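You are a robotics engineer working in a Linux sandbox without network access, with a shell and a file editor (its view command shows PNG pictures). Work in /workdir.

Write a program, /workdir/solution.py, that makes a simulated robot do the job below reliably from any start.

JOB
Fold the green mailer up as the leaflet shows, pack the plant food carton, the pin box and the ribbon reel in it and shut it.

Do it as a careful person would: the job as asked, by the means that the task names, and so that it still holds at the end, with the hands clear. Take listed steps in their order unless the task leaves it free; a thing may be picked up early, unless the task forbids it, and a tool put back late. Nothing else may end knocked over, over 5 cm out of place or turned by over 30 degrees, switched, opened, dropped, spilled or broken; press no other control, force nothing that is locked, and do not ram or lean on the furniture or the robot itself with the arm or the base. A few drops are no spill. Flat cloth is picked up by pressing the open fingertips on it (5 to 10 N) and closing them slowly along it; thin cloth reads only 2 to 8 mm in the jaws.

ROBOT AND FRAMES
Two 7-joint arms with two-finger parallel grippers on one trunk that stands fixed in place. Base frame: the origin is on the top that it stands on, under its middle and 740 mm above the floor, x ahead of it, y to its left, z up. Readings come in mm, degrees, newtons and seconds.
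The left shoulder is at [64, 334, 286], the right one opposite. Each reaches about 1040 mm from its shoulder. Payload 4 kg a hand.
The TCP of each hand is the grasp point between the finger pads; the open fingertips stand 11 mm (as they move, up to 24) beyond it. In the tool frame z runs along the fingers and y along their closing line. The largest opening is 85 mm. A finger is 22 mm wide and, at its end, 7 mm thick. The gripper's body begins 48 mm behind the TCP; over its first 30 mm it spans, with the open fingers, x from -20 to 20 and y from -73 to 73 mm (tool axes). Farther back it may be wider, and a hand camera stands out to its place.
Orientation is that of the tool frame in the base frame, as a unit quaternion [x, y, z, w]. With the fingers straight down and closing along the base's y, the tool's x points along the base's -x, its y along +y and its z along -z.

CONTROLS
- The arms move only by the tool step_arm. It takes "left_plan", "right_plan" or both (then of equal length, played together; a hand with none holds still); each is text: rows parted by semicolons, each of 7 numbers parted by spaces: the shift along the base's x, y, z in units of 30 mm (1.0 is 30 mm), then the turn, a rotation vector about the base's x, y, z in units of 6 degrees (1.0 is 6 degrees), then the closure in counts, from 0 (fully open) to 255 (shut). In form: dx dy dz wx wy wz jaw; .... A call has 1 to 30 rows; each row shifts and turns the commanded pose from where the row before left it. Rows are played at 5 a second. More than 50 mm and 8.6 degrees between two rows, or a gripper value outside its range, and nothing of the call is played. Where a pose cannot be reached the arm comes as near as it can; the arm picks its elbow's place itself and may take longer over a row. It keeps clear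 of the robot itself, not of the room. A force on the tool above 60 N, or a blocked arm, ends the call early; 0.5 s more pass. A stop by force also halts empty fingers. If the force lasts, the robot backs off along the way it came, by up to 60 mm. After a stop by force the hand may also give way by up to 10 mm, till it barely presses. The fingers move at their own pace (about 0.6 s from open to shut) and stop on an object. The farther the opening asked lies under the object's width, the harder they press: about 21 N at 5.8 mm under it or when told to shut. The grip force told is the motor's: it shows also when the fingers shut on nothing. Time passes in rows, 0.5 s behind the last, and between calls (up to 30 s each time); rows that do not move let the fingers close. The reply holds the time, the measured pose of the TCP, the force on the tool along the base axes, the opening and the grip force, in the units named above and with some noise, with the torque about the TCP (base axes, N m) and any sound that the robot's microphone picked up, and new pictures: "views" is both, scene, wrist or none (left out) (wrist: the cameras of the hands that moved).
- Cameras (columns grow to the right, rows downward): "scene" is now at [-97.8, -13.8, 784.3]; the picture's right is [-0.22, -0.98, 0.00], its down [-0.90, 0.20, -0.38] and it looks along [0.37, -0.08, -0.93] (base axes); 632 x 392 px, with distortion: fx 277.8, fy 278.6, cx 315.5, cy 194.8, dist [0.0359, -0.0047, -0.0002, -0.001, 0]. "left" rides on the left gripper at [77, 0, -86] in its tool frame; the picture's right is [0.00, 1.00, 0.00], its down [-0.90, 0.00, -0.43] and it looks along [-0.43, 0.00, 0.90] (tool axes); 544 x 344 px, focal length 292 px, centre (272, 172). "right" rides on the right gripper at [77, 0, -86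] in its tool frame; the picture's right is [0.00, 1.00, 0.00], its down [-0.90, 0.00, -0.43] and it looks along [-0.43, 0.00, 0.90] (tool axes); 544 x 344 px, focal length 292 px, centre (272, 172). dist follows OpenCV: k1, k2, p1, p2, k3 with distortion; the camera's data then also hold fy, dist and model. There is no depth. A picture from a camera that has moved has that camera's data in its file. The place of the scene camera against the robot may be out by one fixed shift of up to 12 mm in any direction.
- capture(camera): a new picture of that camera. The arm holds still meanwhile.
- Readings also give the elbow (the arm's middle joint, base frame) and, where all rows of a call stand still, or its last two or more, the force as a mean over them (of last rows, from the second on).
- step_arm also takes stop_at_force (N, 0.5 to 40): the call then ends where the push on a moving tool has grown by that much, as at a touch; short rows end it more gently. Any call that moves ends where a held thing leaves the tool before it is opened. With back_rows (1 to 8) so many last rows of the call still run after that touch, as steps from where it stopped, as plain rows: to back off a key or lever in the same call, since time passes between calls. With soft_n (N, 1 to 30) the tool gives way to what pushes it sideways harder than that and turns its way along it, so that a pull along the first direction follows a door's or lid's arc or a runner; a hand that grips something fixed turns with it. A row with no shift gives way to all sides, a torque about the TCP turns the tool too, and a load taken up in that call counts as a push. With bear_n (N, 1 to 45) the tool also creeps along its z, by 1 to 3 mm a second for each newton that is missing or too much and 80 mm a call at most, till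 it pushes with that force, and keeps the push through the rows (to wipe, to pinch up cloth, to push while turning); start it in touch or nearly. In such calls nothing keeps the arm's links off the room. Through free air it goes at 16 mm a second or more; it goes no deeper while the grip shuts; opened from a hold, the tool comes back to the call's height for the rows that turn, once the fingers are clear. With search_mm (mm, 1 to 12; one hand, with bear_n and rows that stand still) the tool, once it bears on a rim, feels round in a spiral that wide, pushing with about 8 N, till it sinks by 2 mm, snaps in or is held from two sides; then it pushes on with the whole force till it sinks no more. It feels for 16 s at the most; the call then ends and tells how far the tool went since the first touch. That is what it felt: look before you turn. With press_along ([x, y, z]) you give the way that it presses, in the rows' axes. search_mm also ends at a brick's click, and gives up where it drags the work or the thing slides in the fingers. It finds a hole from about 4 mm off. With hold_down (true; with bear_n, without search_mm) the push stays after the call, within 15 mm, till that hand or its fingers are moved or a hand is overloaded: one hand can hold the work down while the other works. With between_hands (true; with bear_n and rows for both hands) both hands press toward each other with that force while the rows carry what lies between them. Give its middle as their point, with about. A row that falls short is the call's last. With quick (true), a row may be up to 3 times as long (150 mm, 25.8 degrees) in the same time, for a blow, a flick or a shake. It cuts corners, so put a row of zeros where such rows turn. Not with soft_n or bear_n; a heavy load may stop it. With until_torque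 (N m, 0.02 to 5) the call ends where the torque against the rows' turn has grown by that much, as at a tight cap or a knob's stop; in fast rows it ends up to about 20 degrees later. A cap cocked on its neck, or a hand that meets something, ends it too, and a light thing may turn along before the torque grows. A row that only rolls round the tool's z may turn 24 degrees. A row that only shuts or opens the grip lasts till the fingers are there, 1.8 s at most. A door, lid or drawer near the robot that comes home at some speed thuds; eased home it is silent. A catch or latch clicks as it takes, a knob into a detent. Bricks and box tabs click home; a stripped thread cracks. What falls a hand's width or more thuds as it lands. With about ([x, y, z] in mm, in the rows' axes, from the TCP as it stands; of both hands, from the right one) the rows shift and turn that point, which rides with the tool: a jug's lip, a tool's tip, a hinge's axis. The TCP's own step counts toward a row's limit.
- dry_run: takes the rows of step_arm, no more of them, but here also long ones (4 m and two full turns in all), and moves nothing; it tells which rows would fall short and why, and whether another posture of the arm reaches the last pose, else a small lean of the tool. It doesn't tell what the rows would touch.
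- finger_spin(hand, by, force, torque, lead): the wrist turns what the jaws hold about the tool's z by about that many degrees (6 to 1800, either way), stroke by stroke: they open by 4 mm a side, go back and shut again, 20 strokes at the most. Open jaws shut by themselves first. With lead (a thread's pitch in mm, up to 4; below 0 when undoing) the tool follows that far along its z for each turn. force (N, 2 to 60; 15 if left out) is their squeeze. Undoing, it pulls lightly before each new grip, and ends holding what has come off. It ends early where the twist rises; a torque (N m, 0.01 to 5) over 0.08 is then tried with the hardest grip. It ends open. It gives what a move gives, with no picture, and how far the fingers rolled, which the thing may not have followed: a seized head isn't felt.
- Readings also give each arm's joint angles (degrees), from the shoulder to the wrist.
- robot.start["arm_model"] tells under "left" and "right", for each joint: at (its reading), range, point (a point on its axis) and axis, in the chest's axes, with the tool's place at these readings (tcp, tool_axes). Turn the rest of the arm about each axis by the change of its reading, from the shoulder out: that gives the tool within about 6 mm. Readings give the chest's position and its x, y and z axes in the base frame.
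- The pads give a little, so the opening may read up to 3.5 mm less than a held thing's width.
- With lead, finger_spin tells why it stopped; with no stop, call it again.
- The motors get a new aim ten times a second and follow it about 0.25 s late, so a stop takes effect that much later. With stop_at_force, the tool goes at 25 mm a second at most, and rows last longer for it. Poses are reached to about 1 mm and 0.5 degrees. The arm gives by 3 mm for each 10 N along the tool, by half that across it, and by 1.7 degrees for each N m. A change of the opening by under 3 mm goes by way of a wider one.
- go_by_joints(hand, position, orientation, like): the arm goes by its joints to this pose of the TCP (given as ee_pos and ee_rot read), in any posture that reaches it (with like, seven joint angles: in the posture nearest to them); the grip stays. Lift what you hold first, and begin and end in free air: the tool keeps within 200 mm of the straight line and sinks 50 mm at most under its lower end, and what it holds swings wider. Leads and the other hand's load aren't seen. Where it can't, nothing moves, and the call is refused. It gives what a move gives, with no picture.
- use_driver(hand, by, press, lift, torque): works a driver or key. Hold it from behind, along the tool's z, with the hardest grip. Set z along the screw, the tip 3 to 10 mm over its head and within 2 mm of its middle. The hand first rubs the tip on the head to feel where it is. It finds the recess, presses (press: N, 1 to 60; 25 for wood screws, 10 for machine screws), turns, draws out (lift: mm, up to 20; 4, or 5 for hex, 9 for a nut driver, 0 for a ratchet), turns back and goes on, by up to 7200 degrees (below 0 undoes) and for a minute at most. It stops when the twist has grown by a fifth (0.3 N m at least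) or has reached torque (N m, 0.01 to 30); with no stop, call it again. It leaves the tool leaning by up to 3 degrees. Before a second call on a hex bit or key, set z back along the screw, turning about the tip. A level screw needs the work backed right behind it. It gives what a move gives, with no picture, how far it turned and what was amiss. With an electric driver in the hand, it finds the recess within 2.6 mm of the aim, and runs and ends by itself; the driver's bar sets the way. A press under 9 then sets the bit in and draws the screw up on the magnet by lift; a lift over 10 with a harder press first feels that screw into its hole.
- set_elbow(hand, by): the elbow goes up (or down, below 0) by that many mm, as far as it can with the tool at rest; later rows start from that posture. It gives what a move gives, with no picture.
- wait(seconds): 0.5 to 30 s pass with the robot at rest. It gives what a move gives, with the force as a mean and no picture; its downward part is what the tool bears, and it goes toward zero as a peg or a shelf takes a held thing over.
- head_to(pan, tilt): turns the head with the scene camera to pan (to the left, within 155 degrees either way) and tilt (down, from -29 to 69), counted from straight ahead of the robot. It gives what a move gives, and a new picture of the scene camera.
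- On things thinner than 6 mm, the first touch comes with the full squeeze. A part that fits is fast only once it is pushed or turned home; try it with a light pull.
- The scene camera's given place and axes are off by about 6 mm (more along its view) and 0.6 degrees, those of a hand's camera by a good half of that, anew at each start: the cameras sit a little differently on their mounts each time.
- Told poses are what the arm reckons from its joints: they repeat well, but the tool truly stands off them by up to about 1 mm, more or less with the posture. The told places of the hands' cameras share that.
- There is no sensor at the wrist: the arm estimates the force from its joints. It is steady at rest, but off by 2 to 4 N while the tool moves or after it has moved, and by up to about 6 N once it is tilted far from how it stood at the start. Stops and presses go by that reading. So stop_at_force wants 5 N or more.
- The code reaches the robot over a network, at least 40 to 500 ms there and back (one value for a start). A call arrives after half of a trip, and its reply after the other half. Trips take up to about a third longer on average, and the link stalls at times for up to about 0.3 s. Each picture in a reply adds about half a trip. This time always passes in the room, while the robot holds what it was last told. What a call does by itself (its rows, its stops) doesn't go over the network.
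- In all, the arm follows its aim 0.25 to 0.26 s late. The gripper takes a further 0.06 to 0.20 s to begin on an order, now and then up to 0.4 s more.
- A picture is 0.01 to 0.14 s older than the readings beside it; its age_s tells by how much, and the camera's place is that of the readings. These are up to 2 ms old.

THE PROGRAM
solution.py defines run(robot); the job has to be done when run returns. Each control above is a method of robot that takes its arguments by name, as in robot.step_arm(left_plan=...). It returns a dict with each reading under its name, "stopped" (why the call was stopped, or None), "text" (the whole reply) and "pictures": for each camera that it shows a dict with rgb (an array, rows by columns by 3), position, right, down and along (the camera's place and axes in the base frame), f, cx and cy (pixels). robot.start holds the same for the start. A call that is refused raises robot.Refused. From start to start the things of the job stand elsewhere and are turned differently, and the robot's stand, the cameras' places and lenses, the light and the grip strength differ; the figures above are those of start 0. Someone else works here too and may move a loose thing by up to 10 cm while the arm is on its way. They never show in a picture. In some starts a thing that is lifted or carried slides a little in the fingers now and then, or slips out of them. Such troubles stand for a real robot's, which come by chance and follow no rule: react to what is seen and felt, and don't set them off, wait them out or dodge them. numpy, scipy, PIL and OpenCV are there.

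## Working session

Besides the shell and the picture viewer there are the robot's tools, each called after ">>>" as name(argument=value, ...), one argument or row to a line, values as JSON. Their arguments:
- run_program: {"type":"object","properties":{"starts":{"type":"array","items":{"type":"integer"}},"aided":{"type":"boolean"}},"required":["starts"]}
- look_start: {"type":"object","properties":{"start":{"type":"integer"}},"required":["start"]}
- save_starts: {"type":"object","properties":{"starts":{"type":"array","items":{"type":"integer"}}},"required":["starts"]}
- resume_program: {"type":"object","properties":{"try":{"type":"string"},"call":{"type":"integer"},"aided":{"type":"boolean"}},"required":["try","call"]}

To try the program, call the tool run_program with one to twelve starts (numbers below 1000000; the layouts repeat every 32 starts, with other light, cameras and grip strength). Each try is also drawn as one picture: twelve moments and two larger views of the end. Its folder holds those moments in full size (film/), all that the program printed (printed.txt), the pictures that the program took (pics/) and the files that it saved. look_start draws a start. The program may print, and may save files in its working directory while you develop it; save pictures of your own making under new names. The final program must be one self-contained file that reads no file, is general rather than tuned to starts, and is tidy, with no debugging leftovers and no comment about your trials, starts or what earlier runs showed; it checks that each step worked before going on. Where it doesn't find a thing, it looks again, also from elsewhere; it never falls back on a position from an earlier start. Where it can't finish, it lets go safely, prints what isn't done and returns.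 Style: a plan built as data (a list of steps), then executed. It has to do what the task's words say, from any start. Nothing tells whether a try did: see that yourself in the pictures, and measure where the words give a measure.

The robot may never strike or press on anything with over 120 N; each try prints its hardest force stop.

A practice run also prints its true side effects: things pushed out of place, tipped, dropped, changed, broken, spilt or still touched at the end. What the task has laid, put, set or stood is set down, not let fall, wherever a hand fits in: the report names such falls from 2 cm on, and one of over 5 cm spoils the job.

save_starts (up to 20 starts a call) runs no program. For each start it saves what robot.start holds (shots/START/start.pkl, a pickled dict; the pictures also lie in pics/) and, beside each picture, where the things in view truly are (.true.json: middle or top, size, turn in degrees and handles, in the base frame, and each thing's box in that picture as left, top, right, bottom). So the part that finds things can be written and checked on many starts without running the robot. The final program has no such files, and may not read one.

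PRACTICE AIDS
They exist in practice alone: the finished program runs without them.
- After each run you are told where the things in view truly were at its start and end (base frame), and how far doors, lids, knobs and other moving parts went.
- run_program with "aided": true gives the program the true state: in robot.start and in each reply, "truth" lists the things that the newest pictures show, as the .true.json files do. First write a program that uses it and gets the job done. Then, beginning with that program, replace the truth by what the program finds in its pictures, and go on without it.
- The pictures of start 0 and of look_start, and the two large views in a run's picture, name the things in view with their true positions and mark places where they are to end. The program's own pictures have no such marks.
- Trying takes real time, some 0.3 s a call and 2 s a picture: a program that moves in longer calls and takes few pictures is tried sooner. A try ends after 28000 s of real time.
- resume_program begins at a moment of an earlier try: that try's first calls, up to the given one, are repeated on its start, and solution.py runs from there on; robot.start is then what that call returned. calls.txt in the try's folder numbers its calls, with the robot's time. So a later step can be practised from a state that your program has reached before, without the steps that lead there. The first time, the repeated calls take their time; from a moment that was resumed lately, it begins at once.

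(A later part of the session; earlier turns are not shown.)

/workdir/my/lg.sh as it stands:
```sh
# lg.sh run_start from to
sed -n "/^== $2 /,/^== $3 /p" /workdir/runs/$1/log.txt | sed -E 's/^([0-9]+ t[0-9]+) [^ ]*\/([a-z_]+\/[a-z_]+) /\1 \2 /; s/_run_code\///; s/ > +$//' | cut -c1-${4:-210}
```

>>> run_program(
  starts=[0,3,4,6,9,17,19,21,26,29,1,7],
  aided=true,
)

```text
start 0: the program ran to its end; ended at 640 s after 374 calls; force stops 0; side effects: none; picture: runs/049_start0/film.png
truly, at the start (base frame, mm): green mailer middle [242.0, -137.0, 2.0], turned 128.0 degrees; plant food carton middle [234.0, -528.0, 8.0], turned -173.0 degrees; green mailer inside top [239.0, -140.0, 3.0], turned 128.0 degrees; pin box middle [308.0, 91.0, 8.0], turned -49.0 degrees; ribbon reel middle [144.0, 170.0, 8.0], turned 125.0 degrees; green mailer front wall middle [313.0, -81.0, 2.0], turned to 0.0 degrees (shut 90.0, open 0.0); green mailer right front ear middle [241.0, 9.0, 2.0], turned to -0.0 degrees (shut 90.0, open 0.0); green mailer left front ear middle [384.0, -172.0, 2.0], turned to -0.0 degrees (shut 90.0, open 0.0); green mailer left inner wall middle [368.0, -297.0, 2.0], turned to 0.0 degrees (shut 90.0, open 0.0); green mailer right outer wall middle [163.0, -36.0, 2.0], turned to -0.0 degrees (shut 90.0, open 0.0); green mailer left wall top middle [345.0, -267.0, 2.0], turned to 0.0 degrees (shut 90.0, open 0.0); green mailer left outer wall middle [321.0, -238.0, 2.0], turned to -0.0 degrees (shut 90.0, open 0.0); green mailer right wall top middle [139.0, -7.0, 2.0], turned to 0.0 degrees (shut 90.0, open 0.0); green mailer right inner wall middle [116.0, 23.0, 2.0], turned to 0.0 degrees (shut 90.0, open 0.0); green mailer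 left back ear middle [243.0, -283.0, 2.0], turned to 0.0 degrees (shut 90.0, open 0.0); green mailer back wall middle [170.0, -193.0, 2.0], turned to -0.0 degrees (shut 90.0, open 0.0)
truly, at the end (base frame, mm): green mailer middle [239.0, 37.0, 2.0], turned 93.0 degrees
truly, parts that move: green mailer front wall turns from 90 (shut) to 0 (open) degrees: 0 at the start, 0 to 146.1 on the way, 84.1 at the end; green mailer right front ear turns from 90 (shut) to 0 (open) degrees: -0 at the start, -26.3 to 160.8 on the way, 89.5 at the end; green mailer left front ear turns from 90 (shut) to 0 (open) degrees: -0 at the start, -26.3 to 160.6 on the way, 89.5 at the end; green mailer left inner wall turns from 90 (shut) to 0 (open) degrees: 0 at the start, 0 to 122.6 on the way, 100.8 at the end; green mailer right outer wall turns from 90 (shut) to 0 (open) degrees: -0 at the start, -0.1 to 90.4 on the way, 89.8 at the end; green mailer left wall top turns from 90 (shut) to 0 (open) degrees: 0 at the start, 0 to 80.3 on the way, 78.5 at the end; green mailer left outer wall turns from 90 (shut) to 0 (open) degrees: -0 at the start, -0.1 to 90.4 on the way, 89.6 at the end; green mailer right wall top turns from 90 (shut) to 0 (open) degrees: 0 at the start, 0 to 80.1 on the way, 73.9 at the end
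Not done: shut the lid

start 3: the program ran to its end; ended at 656 s after 384 calls; force stops 0; side effects: none; picture: runs/049_start3/film.png
truly, at the start (base frame, mm): green mailer middle [254.0, -255.0, 2.0], turned 96.0 degrees; plant food carton middle [80.0, -550.0, 8.0], turned 147.0 degrees; green mailer inside top [250.0, -255.0, 3.0], turned 96.0 degrees; pin box middle [266.0, 106.0, 8.0], turned -128.0 degrees; ribbon reel middle [22.0, 128.0, 8.0], turned -20.0 degrees; green mailer left front ear middle [356.0, -360.0, 2.0], turned to -0.0 degrees (shut 90.0, open 0.0); green mailer left inner wall middle [276.0, -457.0, 2.0], turned to 0.0 degrees (shut 90.0, open 0.0); green mailer left wall top middle [272.0, -420.0, 2.0], turned to 0.0 degrees (shut 90.0, open 0.0); green mailer left outer wall middle [268.0, -382.0, 2.0], turned to -0.0 degrees (shut 90.0, open 0.0); green mailer front wall middle [345.0, -245.0, 2.0], turned to -0.0 degrees (shut 90.0, open 0.0); green mailer left back ear middle [177.0, -379.0, 2.0], turned to 0.0 degrees (shut 90.0, open 0.0); green mailer right front ear middle [331.0, -131.0, 2.0], turned to -0.0 degrees (shut 90.0, open 0.0); green mailer back wall middle [164.0, -265.0, 2.0], turned to -0.0 degrees (shut 90.0, open 0.0); green mailer right wall top middle [237.0, -90.0, 2.0], turned to 0.0 degrees (shut 90.0, open 0.0); green mailer right inner wall middle [233.0, -53.0, 2.0], turned to 0.0 degrees (shut 90.0, open 0.0); green mailer right outer wall middle [241.0, -128.0, 2.0], turned to -0.0 degrees (shut 90.0, open 0.0)
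truly, at the end (base frame, mm): green mailer middle [240.0, 32.0, 2.0], turned 92.0 degrees
truly, parts that move: green mailer left front ear turns from 90 (shut) to 0 (open) degrees: -0 at the start, -23.9 to 159.3 on the way, 89.5 at the end; green mailer left inner wall turns from 90 (shut) to 0 (open) degrees: 0 at the start, 0 to 124.3 on the way, 101.5 at the end; green mailer left wall top turns from 90 (shut) to 0 (open) degrees: 0 at the start, 0 to 80.1 on the way, 77.8 at the end; green mailer left outer wall turns from 90 (shut) to 0 (open) degrees: -0 at the start, -0.1 to 90.4 on the way, 89.7 at the end; green mailer front wall turns from 90 (shut) to 0 (open) degrees: -0 at the start, -0 to 145.2 on the way, 83.1 at the end; green mailer left back ear turns from 90 (shut) to 0 (open) degrees: 0 at the start, 0 to 159.1 on the way, 90.1 at the end; green mailer right front ear turns from 90 (shut) to 0 (open) degrees: -0 at the start, -23.9 to 160.3 on the way, 89.5 at the end; green mailer back wall turns from 90 (shut) to 0 (open) degrees: -0 at the start, -0.1 to 87.1 on the way, 83.1 at the end
make room on the bench: something is in the way of setting down
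Not done: shut the lid

start 4: the program ran to its end; ended at 747 s after 383 calls; force stops 0; side effects: none; picture: runs/049_start4/film.png
truly, at the start (base frame, mm): green mailer middle [77.0, 152.0, 2.0], turned -86.0 degrees; plant food carton middle [274.0, 437.0, 8.0], turned 3.0 degrees; green mailer inside top [81.0, 153.0, 3.0], turned -86.0 degrees; pin box middle [16.0, -197.0, 8.0], turned -39.0 degrees; ribbon reel middle [221.0, -61.0, 8.0], turned -45.0 degrees; envelope box middle [570.0, 650.0, 40.0], turned -96.0 degrees; green mailer right lid wing middle [263.0, 56.0, 2.0], turned to 0.0 degrees (shut 90.0, open 0.0); green mailer tuck flap middle [343.0, 169.0, 2.0], turned to -0.0 degrees (shut 90.0, open 0.0); green mailer lid middle [257.0, 164.0, 2.0], turned to -0.0 degrees (shut 90.0, open 0.0); green mailer right back ear middle [173.0, 43.0, 2.0], turned to 0.0 degrees (shut 90.0, open 0.0); leaflet middle [522.0, 275.0, 133.0], turned -83.0 degrees; green mailer back wall middle [168.0, 158.0, 2.0], turned to -0.0 degrees (shut 90.0, open 0.0); green mailer right wall top middle [87.0, -13.0, 2.0], turned to 0.0 degrees (shut 90.0, open 0.0); green mailer right outer wall middle [85.0, 25.0, 2.0], turned to -0.0 degrees (shut 90.0, open 0.0); green mailer right inner wall middle [89.0, -50.0, 2.0], turned to 0.0 degrees (shut 90.0, open 0.0); green mailer left lid wing middle [250.0, 271.0, 2.0], turned to 0.0 degrees (shut 90.0, open 0.0)
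truly, at the end (base frame, mm): green mailer middle [242.0, 33.0, 2.0], turned 90.0 degrees; leaflet middle [522.0, 275.0, 133.0], turned -83.0 degrees; envelope box middle [570.0, 650.0, 40.0], turned -96.0 degrees; tape roll middle [560.0, -250.0, 24.0], turned -90.0 degrees
truly, parts that move: green mailer right lid wing turns from 90 (shut) to 0 (open) degrees: 0 at the start, -1.3 to 172 on the way, 98 at the end; green mailer tuck flap turns from 90 (shut) to 0 (open) degrees: -0 at the start, -0 to 107 on the way, 83 at the end; green mailer lid turns from 90 (shut) to 0 (open) degrees: -0 at the start, -13.1 to 95.6 on the way, 95.6 at the end; green mailer right back ear turns from 90 (shut) to 0 (open) degrees: 0 at the start, 0 to 160.4 on the way, 89.5 at the end; green mailer back wall turns from 90 (shut) to 0 (open) degrees: -0 at the start, -0 to 86.8 on the way, 84.5 at the end; green mailer right wall top turns from 90 (shut) to 0 (open) degrees: 0 at the start, 0 to 79.5 on the way, 73.8 at the end; green mailer right outer wall turns from 90 (shut) to 0 (open) degrees: -0 at the start, -0.1 to 90.4 on the way, 89.8 at the end; green mailer right inner wall turns from 90 (shut) to 0 (open) degrees: 0 at the start, 0 to 126 on the way, 105.4 at the end

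start 6: the program ran to its end; ended at 1007 s after 556 calls; force stops 0; side effects: none; picture: runs/049_start6/film.png
truly, at the start (base frame, mm): green mailer middle [99.0, -161.0, 2.0], turned -88.0 degrees; plant food carton middle [53.0, 168.0, 8.0], turned -6.0 degrees; green mailer inside top [103.0, -161.0, 3.0], turned -88.0 degrees; pin box middle [348.0, -404.0, 8.0], turned 152.0 degrees; ribbon reel middle [233.0, -358.0, 8.0], turned -30.0 degrees; tape roll middle [610.0, -600.0, 24.0], turned -90.0 degrees; leaflet middle [554.0, -148.0, 133.0], turned -102.0 degrees; green mailer left lid wing middle [276.0, -48.0, 2.0], turned to 0.0 degrees (shut 90.0, open 0.0); green mailer tuck flap middle [365.0, -152.0, 2.0], turned to -0.0 degrees (shut 90.0, open 0.0); green mailer lid middle [279.0, -155.0, 2.0], turned to -0.0 degrees (shut 90.0, open 0.0); green mailer left back ear middle [185.0, -43.0, 2.0], turned to 0.0 degrees (shut 90.0, open 0.0); green mailer back wall middle [190.0, -158.0, 2.0], turned to -0.0 degrees (shut 90.0, open 0.0); green mailer right lid wing middle [283.0, -263.0, 2.0], turned to 0.0 degrees (shut 90.0, open 0.0); green mailer left outer wall middle [95.0, -33.0, 2.0], turned to -0.0 degrees (shut 90.0, open 0.0); green mailer left wall top middle [93.0, 5.0, 2.0], turned to 0.0 degrees (shut 90.0, open 0.0); green mailer left inner wall middle [92.0, 42.0, 2.0], turned to 0.0 degrees (shut 90.0, open 0.0)
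truly, at the end (base frame, mm): green mailer middle [243.0, 30.0, 2.0], turned 90.0 degrees; plant food carton middle [342.0, 292.0, 8.0], turned 60.0 degrees; green mailer inside top [239.0, 30.0, 3.0], turned 90.0 degrees; pin box middle [373.0, -461.0, 8.0], turned 160.0 degrees; ribbon reel middle [253.0, -551.0, 8.0], turned -70.0 degrees; envelope box middle [620.0, 300.0, 40.0], turned -96.0 degrees; tape roll middle [610.0, -600.0, 24.0], turned -90.0 degrees; leaflet middle [554.0, -148.0, 133.0], turned -102.0 degrees
truly, parts that move: green mailer left lid wing turns from 90 (shut) to 0 (open) degrees: 0 at the start, 0 to 0.5 on the way, 0.3 at the end; green mailer tuck flap turns from 90 (shut) to 0 (open) degrees: -0 at the start, -0 to 0.1 on the way, 0 at the end; green mailer lid turns from 90 (shut) to 0 (open) degrees: -0 at the start, -1.6 to 0.1 on the way, -1.4 at the end; green mailer left back ear turns from 90 (shut) to 0 (open) degrees: 0 at the start, 0 to 159.8 on the way, 89.7 at the end; green mailer back wall turns from 90 (shut) to 0 (open) degrees: -0 at the start, -0 to 88.7 on the way, 83.3 at the end; green mailer right lid wing turns from 90 (shut) to 0 (open) degrees: 0 at the start, -1.9 to 0.4 on the way, -1.2 at the end; green mailer left outer wall turns from 90 (shut) to 0 (open) degrees: -0 at the start, -0.1 to 90.4 on the way, 89.6 at the end; green mailer left wall top turns from 90 (shut) to 0 (open) degrees: 0 at the start, -0.1 to 85.2 on the way, 84.6 at the end
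pack the plant food carton: the hand could not get at the plant food carton
pack the plant food carton: the hand could not get at the plant food carton
pack the plant food carton: the hand could not get at the plant food carton
pack the plant food carton: the hand could not get at the plant food carton
Not done: pack the plant food carton

start 9: the program ran to its end; ended at 542 s after 309 calls; force stops 0; side effects: sample food on the floor; picture: runs/049_start9/film.png
truly, at the start (base frame, mm): green mailer middle [233.0, -23.0, 2.0], turned 109.0 degrees; plant food carton middle [260.0, -382.0, 8.0], turned -154.0 degrees; green mailer inside top [230.0, -25.0, 3.0], turned 109.0 degrees; pin box middle [35.0, 201.0, 8.0], turned 176.0 degrees; ribbon reel middle [164.0, 289.0, 8.0], turned 128.0 degrees; green mailer right front ear middle [281.0, 115.0, 2.0], turned to -0.0 degrees (shut 90.0, open 0.0); green mailer front wall middle [319.0, 6.0, 2.0], turned to 0.0 degrees (shut 90.0, open 0.0); green mailer left front ear middle [356.0, -103.0, 2.0], turned to -0.0 degrees (shut 90.0, open 0.0); green mailer left inner wall middle [299.0, -216.0, 2.0], turned to 0.0 degrees (shut 90.0, open 0.0); green mailer right outer wall middle [192.0, 98.0, 2.0], turned to -0.0 degrees (shut 90.0, open 0.0); green mailer left wall top middle [287.0, -180.0, 2.0], turned to 0.0 degrees (shut 90.0, open 0.0); green mailer right wall top middle [180.0, 133.0, 2.0], turned to 0.0 degrees (shut 90.0, open 0.0); green mailer left outer wall middle [275.0, -144.0, 2.0], turned to -0.0 degrees (shut 90.0, open 0.0); green mailer right inner wall middle [168.0, 169.0, 2.0], turned to 0.0 degrees (shut 90.0, open 0.0); green mailer left back ear middle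 [186.0, -161.0, 2.0], turned to 0.0 degrees (shut 90.0, open 0.0); green mailer right back ear middle [111.0, 56.0, 2.0], turned to 0.0 degrees (shut 90.0, open 0.0)
truly, at the end (base frame, mm): green mailer middle [404.0, 67.0, -645.0], turned 152.0 degrees; pin box middle [35.0, 202.0, 8.0], turned 176.0 degrees; ribbon reel middle [309.0, 439.0, 8.0], turned 149.0 degrees
truly, parts that move: green mailer right front ear turns from 90 (shut) to 0 (open) degrees: -0 at the start, -24 to 159.4 on the way, 89.8 at the end; green mailer front wall turns from 90 (shut) to 0 (open) degrees: 0 at the start, 0 to 145.3 on the way, 82.5 at the end; green mailer left front ear turns from 90 (shut) to 0 (open) degrees: -0 at the start, -24 to 158.5 on the way, 89.9 at the end; green mailer left inner wall turns from 90 (shut) to 0 (open) degrees: 0 at the start, 0 to 122.2 on the way, 100.3 at the end; green mailer right outer wall turns from 90 (shut) to 0 (open) degrees: -0 at the start, -0.1 to 90.4 on the way, 89.7 at the end; green mailer left wall top turns from 90 (shut) to 0 (open) degrees: 0 at the start, 0 to 80 on the way, 79 at the end; green mailer right wall top turns from 90 (shut) to 0 (open) degrees: 0 at the start, 0 to 82 on the way, 77.6 at the end; green mailer left outer wall turns from 90 (shut) to 0 (open) degrees: -0 at the start, -0.1 to 90.4 on the way, 89.7 at the end
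pack the pin box: a pose was out of reach
pack the pin box: the fingers missed the wall
pack the pin box: the mailer does not look as it should
pack the pin box: the mailer does not look as it should
Not done: pack the pin box

start 17: the program ran to its end; ended at 812 s after 363 calls; force stops 0; side effects: none; picture: runs/049_start17/film.png
truly, at the start (base frame, mm): green mailer middle [121.0, 165.0, 2.0], turned -79.0 degrees; green mailer inside top [125.0, 165.0, 3.0], turned -79.0 degrees; pin box middle [127.0, -145.0, 8.0], turned 154.0 degrees; ribbon reel middle [292.0, -12.0, 8.0], turned -77.0 degrees; leaflet middle [524.0, 152.0, 133.0], turned -93.0 degrees; green mailer right lid wing middle [319.0, 95.0, 2.0], turned to 0.0 degrees (shut 90.0, open 0.0); green mailer right back ear middle [231.0, 69.0, 2.0], turned to 0.0 degrees (shut 90.0, open 0.0); green mailer tuck flap middle [382.0, 217.0, 2.0], turned to -0.0 degrees (shut 90.0, open 0.0); green mailer lid middle [298.0, 200.0, 2.0], turned to -0.0 degrees (shut 90.0, open 0.0); green mailer back wall middle [210.0, 183.0, 2.0], turned to -0.0 degrees (shut 90.0, open 0.0); green mailer right wall top middle [154.0, 2.0, 2.0], turned to 0.0 degrees (shut 90.0, open 0.0); green mailer right outer wall middle [146.0, 39.0, 2.0], turned to -0.0 degrees (shut 90.0, open 0.0); green mailer right inner wall middle [161.0, -35.0, 2.0], turned to 0.0 degrees (shut 90.0, open 0.0); envelope box middle [620.0, 700.0, 40.0], turned -96.0 degrees; green mailer left lid wing middle [276.0, 306.0, 2.0], turned to 0.0 degrees (shut 90.0, open 0.0); green mailer left back ear middle [186.0, 295.0, 2.0], turned to 0.0 degrees (shut 90.0, open 0.0)
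truly, at the end (base frame, mm): green mailer middle [242.0, 33.0, 2.0], turned 91.0 degrees; leaflet middle [525.0, 156.0, 133.0], turned -93.0 degrees
truly, parts that move: green mailer right lid wing turns from 90 (shut) to 0 (open) degrees: 0 at the start, 0 to 172 on the way, 98.3 at the end; green mailer right back ear turns from 90 (shut) to 0 (open) degrees: 0 at the start, 0 to 159.4 on the way, 89.5 at the end; green mailer tuck flap turns from 90 (shut) to 0 (open) degrees: -0 at the start, -0 to 104 on the way, 82.6 at the end; green mailer lid turns from 90 (shut) to 0 (open) degrees: -0 at the start, -11.9 to 95.9 on the way, 95.8 at the end; green mailer back wall turns from 90 (shut) to 0 (open) degrees: -0 at the start, -0 to 86 on the way, 83.8 at the end; green mailer right wall top turns from 90 (shut) to 0 (open) degrees: 0 at the start, 0 to 80.7 on the way, 73.7 at the end; green mailer right outer wall turns from 90 (shut) to 0 (open) degrees: -0 at the start, -0.1 to 90.5 on the way, 89.8 at the end; green mailer right inner wall turns from 90 (shut) to 0 (open) degrees: 0 at the start, 0 to 125.4 on the way, 105.5 at the end

start 19: the program ran to its end; ended at 348 s after 212 calls; force stops 0; side effects: none; picture: runs/049_start19/film.png
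truly, at the start (base frame, mm): green mailer middle [177.0, -71.0, 2.0], turned 125.0 degrees; plant food carton middle [50.0, -564.0, 8.0], turned 22.0 degrees; green mailer inside top [174.0, -74.0, 3.0], turned 125.0 degrees; pin box middle [245.0, 139.0, 8.0], turned 158.0 degrees; ribbon reel middle [23.0, 200.0, 8.0], turned 80.0 degrees; green mailer left front ear middle [317.0, -114.0, 2.0], turned to -0.0 degrees (shut 90.0, open 0.0); green mailer front wall middle [252.0, -19.0, 2.0], turned to 0.0 degrees (shut 90.0, open 0.0); green mailer left outer wall middle [251.0, -176.0, 2.0], turned to -0.0 degrees (shut 90.0, open 0.0); green mailer left wall top middle [272.0, -207.0, 2.0], turned to 0.0 degrees (shut 90.0, open 0.0); green mailer left inner wall middle [294.0, -238.0, 2.0], turned to 0.0 degrees (shut 90.0, open 0.0); green mailer right front ear middle [185.0, 74.0, 2.0], turned to -0.0 degrees (shut 90.0, open 0.0); green mailer left back ear middle [170.0, -217.0, 2.0], turned to 0.0 degrees (shut 90.0, open 0.0); green mailer back wall middle [103.0, -123.0, 2.0], turned to -0.0 degrees (shut 90.0, open 0.0); green mailer right outer wall middle [104.0, 34.0, 2.0], turned to -0.0 degrees (shut 90.0, open 0.0)
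truly, at the end (base frame, mm): green mailer middle [309.0, -138.0, 2.0], turned 90.0 degrees; plant food carton middle [50.0, -564.0, 8.0], turned 22.0 degrees; green mailer inside top [305.0, -138.0, 3.0], turned 90.0 degrees; pin box middle [279.0, 439.0, 8.0], turned -160.0 degrees; ribbon reel middle [23.0, 200.0, 8.0], turned 80.0 degrees; green mailer left inner wall middle [310.0, -337.0, 17.0], turned to 27.2 degrees (shut 90.0, open 0.0); green mailer left front ear middle [343.0, -227.0, 36.0], turned to 91.0 degrees (shut 90.0, open 0.0); green mailer left wall top middle [310.0, -303.0, 2.0], turned to -0.0 degrees (shut 90.0, open 0.0); green mailer left outer wall middle [310.0, -266.0, 2.0], turned to 0.0 degrees (shut 90.0, open 0.0); green mailer left back ear middle [245.0, -229.0, 42.0], turned to 87.1 degrees (shut 90.0, open 0.0); green mailer left lid wing middle [160.0, -246.0, 83.0], turned to 0.3 degrees (shut 90.0, open 0.0)
truly, parts that move: green mailer left front ear turns from 90 (shut) to 0 (open) degrees: -0 at the start, -25.4 to 160 on the way, 91 at the end; green mailer front wall turns from 90 (shut) to 0 (open) degrees: 0 at the start, 0 to 145.7 on the way, 85.8 at the end; green mailer left outer wall turns from 90 (shut) to 0 (open) degrees: -0 at the start, -0.1 to 0.9 on the way, 0 at the end; green mailer left wall top turns from 90 (shut) to 0 (open) degrees: 0 at the start, 0 to 5.2 on the way, -0 at the end; green mailer left inner wall turns from 90 (shut) to 0 (open) degrees: 0 at the start, 0 to 63.8 on the way, 27.2 at the end; green mailer right front ear turns from 90 (shut) to 0 (open) degrees: -0 at the start, -25.4 to 160.6 on the way, 88.4 at the end; green mailer left back ear turns from 90 (shut) to 0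 (open) degrees: 0 at the start, 0 to 159 on the way, 87.1 at the end; green mailer back wall turns from 90 (shut) to 0 (open) degrees: -0 at the start, -0 to 87.3 on the way, 41 at the end
Not done: roll the first side wall in

start 21: the program ran to its end; ended at 451 s after 225 calls; force stops 2, the hardest at 60 N; side effects: none; picture: runs/049_start21/film.png
truly, at the start (base frame, mm): green mailer middle [210.0, -434.0, 2.0], turned -59.0 degrees; plant food carton middle [138.0, -96.0, 8.0], turned 14.0 degrees; pin box middle [460.0, -675.0, 8.0], turned -77.0 degrees; ribbon reel middle [518.0, -433.0, 8.0], turned 64.0 degrees; leaflet middle [572.0, -96.0, 133.0], turned -47.0 degrees; green mailer right inner wall middle [315.0, -607.0, 2.0], turned to 0.0 degrees (shut 90.0, open 0.0); green mailer right back ear middle [346.0, -485.0, 2.0], turned to 0.0 degrees (shut 90.0, open 0.0); green mailer right wall top middle [296.0, -575.0, 2.0], turned to 0.0 degrees (shut 90.0, open 0.0); green mailer right outer wall middle [276.0, -543.0, 2.0], turned to -0.0 degrees (shut 90.0, open 0.0); green mailer right lid wing middle [420.0, -432.0, 2.0], turned to 0.0 degrees (shut 90.0, open 0.0); green mailer back wall middle [288.0, -386.0, 2.0], turned to -0.0 degrees (shut 90.0, open 0.0); green mailer lid middle [364.0, -340.0, 2.0], turned to -0.0 degrees (shut 90.0, open 0.0); green mailer tuck flap middle [437.0, -295.0, 2.0], turned to -0.0 degrees (shut 90.0, open 0.0); green mailer left lid wing middle [308.0, -248.0, 2.0], turned to 0.0 degrees (shut 90.0, open 0.0)
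truly, at the end (base frame, mm): green mailer middle [295.0, -126.0, 2.0], turned 102.0 degrees; plant food carton middle [400.0, 170.0, 8.0], turned -20.0 degrees; green mailer inside top [291.0, -127.0, 3.0], turned 102.0 degrees; pin box middle [460.0, -675.0, 8.0], turned -77.0 degrees; ribbon reel middle [518.0, -433.0, 8.0], turned 64.0 degrees; envelope box middle [226.0, 303.0, 40.0], turned -51.0 degrees; green mailer right inner wall middle [262.0, 27.0, 88.0], turned to 28.9 degrees (shut 90.0, open 0.0); green mailer left inner wall middle [337.0, -321.0, 17.0], turned to 27.7 degrees (shut 90.0, open 0.0); green mailer right wall top middle [264.0, 16.0, 53.0], turned to 1.1 degrees (shut 90.0, open 0.0); green mailer left wall top middle [330.0, -288.0, 2.0], turned to -0.0 degrees (shut 90.0, open 0.0); green mailer left front ear middle [347.0, -206.0, 36.0], turned to 91.8 degrees (shut 90.0, open 0.0); green mailer left lid wing middle [168.0, -263.0, 80.0], turned to 0.3 degrees (shut 90.0, open 0.0); green mailer right outer wall middle [270.0, -11.0, 26.0], turned to 44.6 degrees (shut 90.0, open 0.0); green mailer left back ear middle [249.0, -229.0, 42.0], turned to 88.8 degrees (shut 90.0, open 0.0); green mailer left outer wall middle [322.0, -251.0, 2.0], turned to 0.0 degrees (shut 90.0, open 0.0); green mailer right front ear middle [310.0, -33.0, 36.0], turned to 94.5 degrees (shut 90.0, open 0.0)
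truly, parts that move: green mailer right inner wall turns from 90 (shut) to 0 (open) degrees: 0 at the start, 0 to 63.2 on the way, 28.9 at the end; green mailer right back ear turns from 90 (shut) to 0 (open) degrees: 0 at the start, 0 to 160.3 on the way, 90.5 at the end; green mailer right wall top turns from 90 (shut) to 0 (open) degrees: 0 at the start, -0.1 to 7.2 on the way, 1.1 at the end; green mailer right outer wall turns from 90 (shut) to 0 (open) degrees: -0 at the start, -0.1 to 90.1 on the way, 44.6 at the end; green mailer right lid wing turns from 90 (shut) to 0 (open) degrees: 0 at the start, 0 to 0.2 on the way, 0.2 at the end; green mailer back wall turns from 90 (shut) to 0 (open) degrees: -0 at the start, -0 to 85.5 on the way, 39.1 at the end; green mailer lid turns from 90 (shut) to 0 (open) degrees: -0 at the start, -0.1 to -0 on the way, -0.1 at the end; green mailer tuck flap turns from 90 (shut) to 0 (open) degrees: -0 at the start, -0 to 0.2 on the way, 0.1 at the end
slide the blank to the middle: stopped in row 12 (right hand): the force on the tool passed its limit at 60 N (the readings are from after the stop); the commanded pose is now the measured one
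roll the first side wall in: stopped in row 6 (left hand): the force on the tool passed its limit at 60 N (the readings are from after the stop); the commanded pose is now the measured one
roll the first side wall in: stopped in row 8 (left hand): the arm was blocked (forearm on something outside); the commanded pose is now the measured one
roll the first side wall in: stopped in row 18 (left hand): the arm was blocked (upper arm on something outside); the commanded pose is now the measured one
roll the first side wall in: stopped in row 18 (left hand): the arm was blocked (upper arm on something outside); the commanded pose is now the measured one
Not done: roll the first side wall in

start 26: the program ran to its end; ended at 391 s after 213 calls; force stops 3, the hardest at 60 N; side effects: none; picture: runs/049_start26/film.png
truly, at the start (base frame, mm): green mailer middle [203.0, -443.0, 2.0], turned -65.0 degrees; plant food carton middle [15.0, -127.0, 8.0], turned -122.0 degrees; pin box middle [519.0, -592.0, 8.0], turned 4.0 degrees; ribbon reel middle [521.0, -448.0, 8.0], turned 144.0 degrees; leaflet middle [551.0, -139.0, 133.0], turned -43.0 degrees; green mailer right back ear middle [333.0, -508.0, 2.0], turned to 0.0 degrees (shut 90.0, open 0.0); green mailer right inner wall middle [290.0, -626.0, 2.0], turned to 0.0 degrees (shut 90.0, open 0.0); green mailer right wall top middle [274.0, -593.0, 2.0], turned to 0.0 degrees (shut 90.0, open 0.0); green mailer right lid wing middle [412.0, -463.0, 2.0], turned to 0.0 degrees (shut 90.0, open 0.0); green mailer right outer wall middle [257.0, -558.0, 2.0], turned to -0.0 degrees (shut 90.0, open 0.0); green mailer left lid wing middle [320.0, -268.0, 2.0], turned to 0.0 degrees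 (shut 90.0, open 0.0); green mailer tuck flap middle [443.0, -329.0, 2.0], turned to -0.0 degrees (shut 90.0, open 0.0); green mailer back wall middle [285.0, -404.0, 2.0], turned to -0.0 degrees (shut 90.0, open 0.0); green mailer lid middle [366.0, -365.0, 2.0], turned to -0.0 degrees (shut 90.0, open 0.0); green mailer left back ear middle [234.0, -300.0, 2.0], turned to 0.0 degrees (shut 90.0, open 0.0)
truly, at the end (base frame, mm): green mailer middle [298.0, -121.0, 2.0], turned 101.0 degrees; plant food carton middle [395.0, 172.0, 8.0], turned -20.0 degrees; green mailer inside top [294.0, -122.0, 3.0], turned 101.0 degrees; pin box middle [519.0, -592.0, 8.0], turned 4.0 degrees; ribbon reel middle [521.0, -448.0, 8.0], turned 144.0 degrees; envelope box middle [225.0, 298.0, 40.0], turned -51.0 degrees; green mailer left inner wall middle [336.0, -316.0, 18.0], turned to 28.4 degrees (shut 90.0, open 0.0); green mailer right inner wall middle [260.0, 75.0, 18.0], turned to 27.9 degrees (shut 90.0, open 0.0); green mailer left wall top middle [330.0, -284.0, 2.0], turned to 0.0 degrees (shut 90.0, open 0.0); green mailer right wall top middle [266.0, 42.0, 2.0], turned to -0.0 degrees (shut 90.0, open 0.0); green mailer left front ear middle [348.0, -202.0, 36.0], turned to 90.7 degrees (shut 90.0, open 0.0); green mailer left lid wing middle [168.0, -256.0, 78.0], turned to 0.3 degrees (shut 90.0, open 0.0); green mailer right front ear middle [314.0, -27.0, 36.0], turned to 91.4 degrees (shut 90.0, open 0.0); green mailer left back ear middle [250.0, -223.0, 42.0], turned to 88.5 degrees (shut 90.0, open 0.0); green mailer left outer wall middle [323.0, -246.0, 2.0], turned to 0.0 degrees (shut 90.0, open 0.0); green mailer right outer wall middle [273.0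, 5.0, 2.0], turned to 0.1 degrees (shut 90.0, open 0.0)
truly, parts that move: green mailer right back ear turns from 90 (shut) to 0 (open) degrees: 0 at the start, 0 to 160.1 on the way, 83.3 at the end; green mailer right inner wall turns from 90 (shut) to 0 (open) degrees: 0 at the start, 0 to 63.6 on the way, 27.9 at the end; green mailer right wall top turns from 90 (shut) to 0 (open) degrees: 0 at the start, 0 to 4.6 on the way, -0 at the end; green mailer right lid wing turns from 90 (shut) to 0 (open) degrees: 0 at the start, 0 to 0.3 on the way, 0.2 at the end; green mailer right outer wall turns from 90 (shut) to 0 (open) degrees: -0 at the start, -0.1 to 0.6 on the way, 0.1 at the end; green mailer left lid wing turns from 90 (shut) to 0 (open) degrees: 0 at the start, 0 to 0.4 on the way, 0.3 at the end; green mailer tuck flap turns from 90 (shut) to 0 (open) degrees: -0 at the start, -0 to 0.2 on the way, 0.1 at the end; green mailer back wall turns from 90 (shut) to 0 (open) degrees: -0 at the start, -0 to 84 on the way, 38 at the end
roll the first side wall in: stopped in row 6 (left hand): the force on the tool passed its limit at 60 N (the readings are from after the stop); the commanded pose is now the measured one
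roll the first side wall in: stopped in row 6 (left hand): the force on the tool passed its limit at 60 N (the readings are from after the stop); the commanded pose is now the measured one
roll the first side wall in: stopped in row 2 (left hand): the arm was blocked; the commanded pose is now the measured one
roll the first side wall in: stopped in row 6 (left hand): the force on the tool passed its limit at 60 N (the readings are from after the stop); the commanded pose is now the measured one
Not done: roll the first side wall in

start 29: the program ran to its end; ended at 804 s after 404 calls; force stops 0; side effects: none; picture: runs/049_start29/film.png
truly, at the start (base frame, mm): green mailer middle [108.0, -161.0, 2.0], turned -99.0 degrees; plant food carton middle [60.0, 176.0, 8.0], turned -59.0 degrees; green mailer inside top [112.0, -162.0, 3.0], turned -99.0 degrees; pin box middle [43.0, -536.0, 8.0], turned 177.0 degrees; ribbon reel middle [322.0, -419.0, 8.0], turned -155.0 degrees; leaflet middle [507.0, -103.0, 133.0], turned -73.0 degrees; tape roll middle [560.0, -650.0, 24.0], turned -90.0 degrees; green mailer left lid wing middle [304.0, -84.0, 2.0], turned to 0.0 degrees (shut 90.0, open 0.0); green mailer left back ear middle [215.0, -62.0, 2.0], turned to 0.0 degrees (shut 90.0, open 0.0); green mailer tuck flap middle [371.0, -204.0, 2.0], turned to -0.0 degrees (shut 90.0, open 0.0); green mailer lid middle [286.0, -190.0, 2.0], turned to -0.0 degrees (shut 90.0, open 0.0); green mailer back wall middle [198.0, -176.0, 2.0], turned to -0.0 degrees (shut 90.0, open 0.0); green mailer left wall top middle [135.0, 3.0, 2.0], turned to 0.0 degrees (shut 90.0, open 0.0); green mailer left inner wall middle [141.0, 40.0, 2.0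], turned to 0.0 degrees (shut 90.0, open 0.0); green mailer left outer wall middle [129.0, -35.0, 2.0], turned to -0.0 degrees (shut 90.0, open 0.0); green mailer right lid wing middle [269.0, -296.0, 2.0], turned to 0.0 degrees (shut 90.0, open 0.0)
truly, at the end (base frame, mm): green mailer middle [239.0, 32.0, 2.0], turned 90.0 degrees; envelope box middle [570.0, 250.0, 40.0], turned -96.0 degrees; tape roll middle [560.0, -650.0, 24.0], turned -90.0 degrees
truly, parts that move: green mailer left lid wing turns from 90 (shut) to 0 (open) degrees: 0 at the start, 0 to 172 on the way, 98.2 at the end; green mailer left back ear turns from 90 (shut) to 0 (open) degrees: 0 at the start, 0 to 159.3 on the way, 89.5 at the end; green mailer tuck flap turns from 90 (shut) to 0 (open) degrees: -0 at the start, -0 to 96.4 on the way, 81.6 at the end; green mailer lid turns from 90 (shut) to 0 (open) degrees: -0 at the start, -10.9 to 96.7 on the way, 96.6 at the end; green mailer back wall turns from 90 (shut) to 0 (open) degrees: -0 at the start, -0 to 88.3 on the way, 83.3 at the end; green mailer left wall top turns from 90 (shut) to 0 (open) degrees: 0 at the start, 0 to 81.4 on the way, 81.3 at the end; green mailer left inner wall turns from 90 (shut) to 0 (open) degrees: 0 at the start, 0 to 124.3 on the way, 98 at the end; green mailer left outer wall turns from 90 (shut) to 0 (open) degrees: -0 at the start, -0.1 to 90.4 on the way, 89.6 at the end

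start 1: the program ran to its end; ended at 568 s after 344 calls; force stops 0; side effects: none; picture: runs/049_start1/film.png
truly, at the start (base frame, mm): green mailer middle [179.0, -11.0, 2.0], turned 101.0 degrees; plant food carton middle [177.0, -536.0, 8.0], turned 132.0 degrees; green mailer inside top [175.0, -12.0, 3.0], turned 101.0 degrees; pin box middle [329.0, 94.0, 8.0], turned -80.0 degrees; ribbon reel middle [253.0, 281.0, 8.0], turned 44.0 degrees; green mailer left front ear middle [289.0, -107.0, 2.0], turned to -0.0 degrees (shut 90.0, open 0.0); green mailer left inner wall middle [218.0, -210.0, 2.0], turned to 0.0 degrees (shut 90.0, open 0.0); green mailer right front ear middle [244.0, 119.0, 2.0], turned to -0.0 degrees (shut 90.0, open 0.0); green mailer left wall top middle [211.0, -174.0, 2.0], turned to 0.0 degrees (shut 90.0, open 0.0); green mailer front wall middle [268.0, 6.0, 2.0], turned to 0.0 degrees (shut 90.0, open 0.0); green mailer left outer wall middle [203.0, -137.0, 2.0], turned to -0.0 degrees (shut 90.0, open 0.0); green mailer right outer wall middle [154.0, 114.0, 2.0], turned to -0.0 degrees (shut 90.0, open 0.0); green mailer right wall top middle [147.0, 152.0, 2.0], turned to 0.0 degrees (shut 90.0, open 0.0); green mailer right inner wall middle [139.0, 188.0, 2.0], turned to 0.0 degrees (shut 90.0, open 0.0)
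truly, at the end (base frame, mm): green mailer middle [238.0, 35.0, 2.0], turned 91.0 degrees
truly, parts that move: green mailer left front ear turns from 90 (shut) to 0 (open) degrees: -0 at the start, -26.7 to 158.6 on the way, 89.5 at the end; green mailer left inner wall turns from 90 (shut) to 0 (open) degrees: 0 at the start, 0 to 123.3 on the way, 101.2 at the end; green mailer right front ear turns from 90 (shut) to 0 (open) degrees: -0 at the start, -26.7 to 160.1 on the way, 89.5 at the end; green mailer left wall top turns from 90 (shut) to 0 (open) degrees: 0 at the start, 0 to 80.5 on the way, 78 at the end; green mailer front wall turns from 90 (shut) to 0 (open) degrees: 0 at the start, 0 to 146.2 on the way, 83.7 at the end; green mailer left outer wall turns from 90 (shut) to 0 (open) degrees: -0 at the start, -0.1 to 90.4 on the way, 89.7 at the end; green mailer right outer wall turns from 90 (shut) to 0 (open) degrees: -0 at the start, -0.1 to 90.4 on the way, 89.7 at the end; green mailer right wall top turns from 90 (shut) to 0 (open) degrees: 0 at the start, 0 to 80.4 on the way, 75 at the end

start 7: the program ran to its end; ended at 806 s after 382 calls; force stops 0; side effects: none; picture: runs/049_start7/film.png
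truly, at the start (base frame, mm): green mailer middle [114.0, 164.0, 2.0], turned -112.0 degrees; plant food carton middle [154.0, 589.0, 8.0], turned -37.0 degrees; green mailer inside top [118.0, 162.0, 3.0], turned -112.0 degrees; pin box middle [125.0, -137.0, 8.0], turned 157.0 degrees; ribbon reel middle [326.0, -139.0, 8.0], turned -125.0 degrees; leaflet middle [517.0, 368.0, 133.0], turned -75.0 degrees; green mailer tuck flap middle [361.0, 63.0, 2.0], turned to -0.0 degrees (shut 90.0, open 0.0); green mailer lid middle [281.0, 95.0, 2.0], turned to -0.0 degrees (shut 90.0, open 0.0); green mailer right lid wing middle [240.0, -4.0, 2.0], turned to 0.0 degrees (shut 90.0, open 0.0); green mailer left lid wing middle [322.0, 195.0, 2.0], turned to 0.0 degrees (shut 90.0, open 0.0); green mailer left inner wall middle [191.0, 352.0, 2.0], turned to 0.0 degrees (shut 90.0, open 0.0); green mailer back wall middle [199.0, 129.0, 2.0], turned to -0.0 degrees (shut 90.0, open 0.0); envelope box middle [620.0, 700.0, 40.0], turned -96.0 degrees; green mailer right back ear middle [154.0, 23.0, 2.0], turned to 0.0 degrees (shut 90.0, open 0.0); green mailer left back ear middle [241.0, 236.0, 2.0], turned to 0.0 degrees (shut 90.0, open 0.0); green mailer left wall top middle [177.0, 317.0, 2.0], turned to 0.0 degrees (shut 90.0, open 0.0)
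truly, at the end (base frame, mm): green mailer middle [242.0, 37.0, 2.0], turned 92.0 degrees; leaflet middle [517.0, 368.0, 133.0], turned -75.0 degrees
truly, parts that move: green mailer tuck flap turns from 90 (shut) to 0 (open) degrees: -0 at the start, -0 to 102 on the way, 83.4 at the end; green mailer lid turns from 90 (shut) to 0 (open) degrees: -0 at the start, -11 to 95 on the way, 95 at the end; green mailer right lid wing turns from 90 (shut) to 0 (open) degrees: 0 at the start, 0 to 172 on the way, 98.2 at the end; green mailer left lid wing turns from 90 (shut) to 0 (open) degrees: 0 at the start, 0 to 172 on the way, 98.2 at the end; green mailer left inner wall turns from 90 (shut) to 0 (open) degrees: 0 at the start, 0 to 123.9 on the way, 100 at the end; green mailer back wall turns from 90 (shut) to 0 (open) degrees: -0 at the start, -0.2 to 84.9 on the way, 84.9 at the end; green mailer right back ear turns from 90 (shut) to 0 (open) degrees: 0 at the start, 0 to 160 on the way, 89.5 at the end; green mailer left back ear turns from 90 (shut) to 0 (open) degrees: 0 at the start, 0 to 160.3 on the way, 90 at the end
```

```bash
cd /workdir; sh my/lg.sh 049_start0 22 23 170 | head -40; echo; sh my/lg.sh 049_start9 17 18 260 | head -40
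```

```text
== 22 shut the lid (call 319, cpu 15)
320 t560 keep_hold/press | r (-127,0,51) F(3,3,20) w85
321 t563 travel/fly | l (10,30,265) F(-1,1,-1) w0 | (r F(4,2,20))
322 t565 shut_lid | l (10,100,171) F(0,0,0) w0 | (r F(3,2,20))
323 t567 shut_lid | l (10,45,168) F(0,2,0) w20 | (r F(3,1,21)) >  L=28  
324 t568 shut_lid | l (10,-40,136) F(0,0,0) w55 | (r F(4,2,21)) >  T=43 L=51  
325 t570 shut_lid | l (10,-23,111) F(0,-3,3) w53 | (r F(4,1,20)) >  T=99 L=58  
326 t571 shut_lid | l (10,-29,94) F(1,-3,2) w53 | (r F(4,1,21)) >  L=69  
327 t573 shut_lid | l (9,-25,77) F(0,-2,2) w53 | (r F(5,1,20)) >  L=89 T=88  
328 t574 shut_lid | l (9,-25,71) F(-1,0,2) w53 | (r F(5,1,20)) >  L=94 T=84  
329 t575 shut_lid | l (10,-24,100) F(0,-1,-1) w52 | (r F(5,1,21))
330 t577 travel/fly | l (11,-40,99) F(0,1,-1) w0 | (r F(5,1,21))
331 t581 shut_lid | l (9,-40,71) F(0,2,0) w0 | (r F(5,1,21))
332 t582 shut_lid | l (9,-41,130) F(0,1,-1) w0 | (r F(5,1,20))
333 t586 travel/fly | l (134,-45,215) F(0,0,-1) w85 | (r F(5,1,21))
336 see  @lea=-205,-170,133,85,0
  FIT 0.79 (236,38,93) err[-1.5, 1.2, 0.8] BW=88/85 L=85/95 LWT=83/74 LIW=96/105 RWT=83/78 RIW=96/101 RW=106/98
  FIT 0.73 (237,39,93) err[-1.5, 2.2, 0.8] BW=87/85 L=84/95 T=90/83 LWT=83/74 LIW=96/105 RWT=83/78 RIW=96/101 RW=106/98
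340 t590 travel/fly | l (10,-41,100) F(0,1,-1) w0 | (r F(6,1,21))
341 t595 shut_lid | l (10,-40,71) F(0,0,-2) w0 | (r F(5,0,21))
342 t596 shut_lid | l (10,-41,130) F(-1,0,-1) w0 | (r F(5,1,21))
343 t599 travel/fly | l (135,-45,215) F(0,0,-2) w85 | (r F(5,0,21))
  FIT 0.75 (237,39,93) err[-1.5, 2.2, -0.2] BW=87/85 L=85/96 LWT=83/74 LIW=96/105 RWT=83/78 RIW=96/101 RW=106/98
  FIT 0.73 (237,39,93) err[-1.5, 2.4, -0.2] BW=87/85 L=85/96 T=87/83 LOW=92/90 LWT=83/74 LIW=96/105 RWT=83/78 RIW=96/101 RW=106/98
350 t604 travel/fly | l (10,-40,100) F(-2,0,0) w0 | (r F(4,1,20))
351 t608 shut_lid | l (10,-41,71) F(0,1,-2) w0 | (r F(4,1,20))
352 t609 shut_lid | l (10,-40,130) F(0,1,-1) w0 | (r F(4,0,20))
353 t612 travel/fly | l (136,-45,215) F(-1,0,-1) w85 | (r F(4,0,21))
  FIT 0.72 (237,39,93) err[-2.4, 2.3, -0.2] BW=87/84 L=83/96 T=85/83 LOW=92/90 LWT=83/74 LIW=96/105 RWT=83/78 RIW=96/101 RW=106/98
  FIT 0.75 (237,39,93) err[-2.4, 2.4, -0.1] BW=87/84 L=83/96 T=86/83 LOW=93/90 LWT=83/74 LIW=96/105 RWT=83/78 RIW=96/101 RW=106/98
360 t617 travel/fly | l (10,-40,100) F(0,1,0) w0 | (r F(4,1,20))
361 t622 shut_lid | l (10,-41,70) F(1,0,0) w0 | (r F(4,0,20))
362 t623 shut_lid | l (9,-41,130) F(-1,0,-2) w0 | (r F(4,1,20))
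363 t626 travel/fly | l (135,-46,215) F(0,-1,-1) w85 | (r F(4,1,20))
  FIT 0.76 (237,39,93) err[-2.3, 2.4, -0.1] BW=87/84 L=85/96 T=85/83 LOW=93/90 LWT=83/74 LIW=96/105 RWT=83/78 RIW=96/101 RW=106/98
  FIT 0.75 (237,39,93) err[-2.2, 2.4, -0.1] BW=87/84 L=84/96 T=86/83 LOW=93/90 LWT=83/74 LIW=96/105 RWT=83/78 RIW=96/101 RW=106/98
FAILED 22 shut the lid
370 t630 give_up/recover | l (135,-46,218) F(0,0,-1) w85 | (r F(4,1,20))
371 t631 give_up/recover | l (136,-46,221) F(-1,0,0) w85 | (r F(4,1,20))
372 t632 give_up/let_go | r (-131,1,91) F(3,2,-1) w80

== 17 pack the pin box (call 269, cpu 13)
270 t475 travel/fly | l (416,-177,370) F(0,0,-1) w85
271 DRY right hand would fall short: row 7, 8, 9, 10, 11, 12, 13, 14 (row 7: the arm would meet the other arm; short by 91.0 mm and 31.0 degrees; another posture of the arm reaches the last pose)
272 DRY every row is in reach
273 t482 travel/fly | r (170,218,114) F(1,0,2) w73
  GOOD pin box (34,202,176) (35,201,176)
275 t483 pick/close_in | r (173,206,29) F(2,0,-1) w73
  GOOD pin box (34,201,176) (35,201,176)
  GRASP pin box right (34,202,6) (100,544,6,0,-12,-104)
277 t485 close_on/close_on | r (173,201,5) F(1,-1,1) w73
278 t488 close_on/close_on | r (172,201,30) F(0,0,-2) w44 >  @pin=36,202,33,176,0  
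279 t490 travel/fly | r (171,179,171) F(0,-1,-2) w44 >  @pin=57,201,174,-179,0  {'right hand out of reach, approached as far as the arm can': 'row 10 (row 10: the arm would meet the other arm; short by 22.0 mm and 5.0 degrees)'}
PRINT pack the pin box: a pose was out of reach
280 t492 recover | l (416,-179,373) F(-1,-1,-1) w85
281 t493 recover/put_back | r (171,179,171) F(0,-2,-2) w44
282 t494 travel/fly | r (173,202,65) F(1,-2,0) w44 >  @pin=35,203,68,176,1  
283 t497 recover/put_back | r (172,201,5) F(-1,-1,0) w44 >  @pin=35,202,8,176,0  
284 t500 put_back/release | r (172,202,67) F(0,-1,-2) w52
285 t504 travel/fly | l (135,-45,215) F(0,-1,0) w85 | r (-135,-45,215) F(1,0,1) w85 >  @gre=349,-93,2,117,10 @pla=350,-91,11,-63,10  
286 see  @gre=348,-93,2,117,5 @pla=349,-91,11,-62,5
  FIT 0.00 (194,57,85) err[-153.7, 150.1, -32.2] L=-3/0 LWT=83/78 LIW=96/102 RWT=83/79 RIW=96/100
  FIT 0.50 (348,-95,119) err[0.5, -2.3, 2.5] FW=78/82 LWT=83/78 LIW=96/102 RWT=83/79 RIW=96/100
289 t510 travel/fly | r (-339,121,370) F(2,0,1) w85 >  @gre=404,67,-645,152,131 @pla=442,110,-732,-160,180  {'heard': 'thud, thud'}
290 t512 travel/fly | l (90,-25,101) F(-2,0,-1) w30
291 t516 carry/take_hold | l (90,-5,46) F(0,0,0) w30
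292 t518 carry/take_hold | l (89,-5,41) F(0,0,-1) w0
293 t521 take_hold/let_go | l (89,-25,100) F(0,0,0) w30
PRINT pack the pin box: the fingers missed the wall
294 t523 recover | l (89,-43,139) F(0,1,-2) w40
295 t525 recover | r (-339,120,372) F(2,-1,0) w85
296 t527 travel/fly | l (133,-45,214) F(-1,0,-1) w85 | r (-134,-45,215) F(0,-2,1) w85
  FIT 0.00 (348,-95,119) err[-55.5, -162.3, -32.5] FW=78/82 LWT=83/78 LIW=96/102 RWT=83/79 RIW=96/100
  FIT 0.07 (439,16,139) err[34.7, -50.7, -13.0] FW=78/82 BW=93/83 L=6/0 LWT=83/78 LIW=96/102 RWT=83/79 RIW=96/100
PRINT pack the pin box: the mailer does not look as it should
300 t530 recover | l (134,-45,217) F(-2,-1,-1) w85
301 t531 recover | r (-135,-46,218) F(1,-1,1) w85
  FIT 0.00 (348,-95,119) err[-55.5, -162.3, -32.5] FW=78/82 LWT=83/78 LIW=96/102 RWT=83/79 RIW=96/100
  FIT 0.08 (437,17,140) err[32.5, -49.6, -11.6] FW=78/82 BW=85/83 LWT=83/78 LIW=96/102 RWT=83/79 RIW=96/100
PRINT pack the pin box: the mailer does not look as it should
FAILED 17 pack the pin box
```

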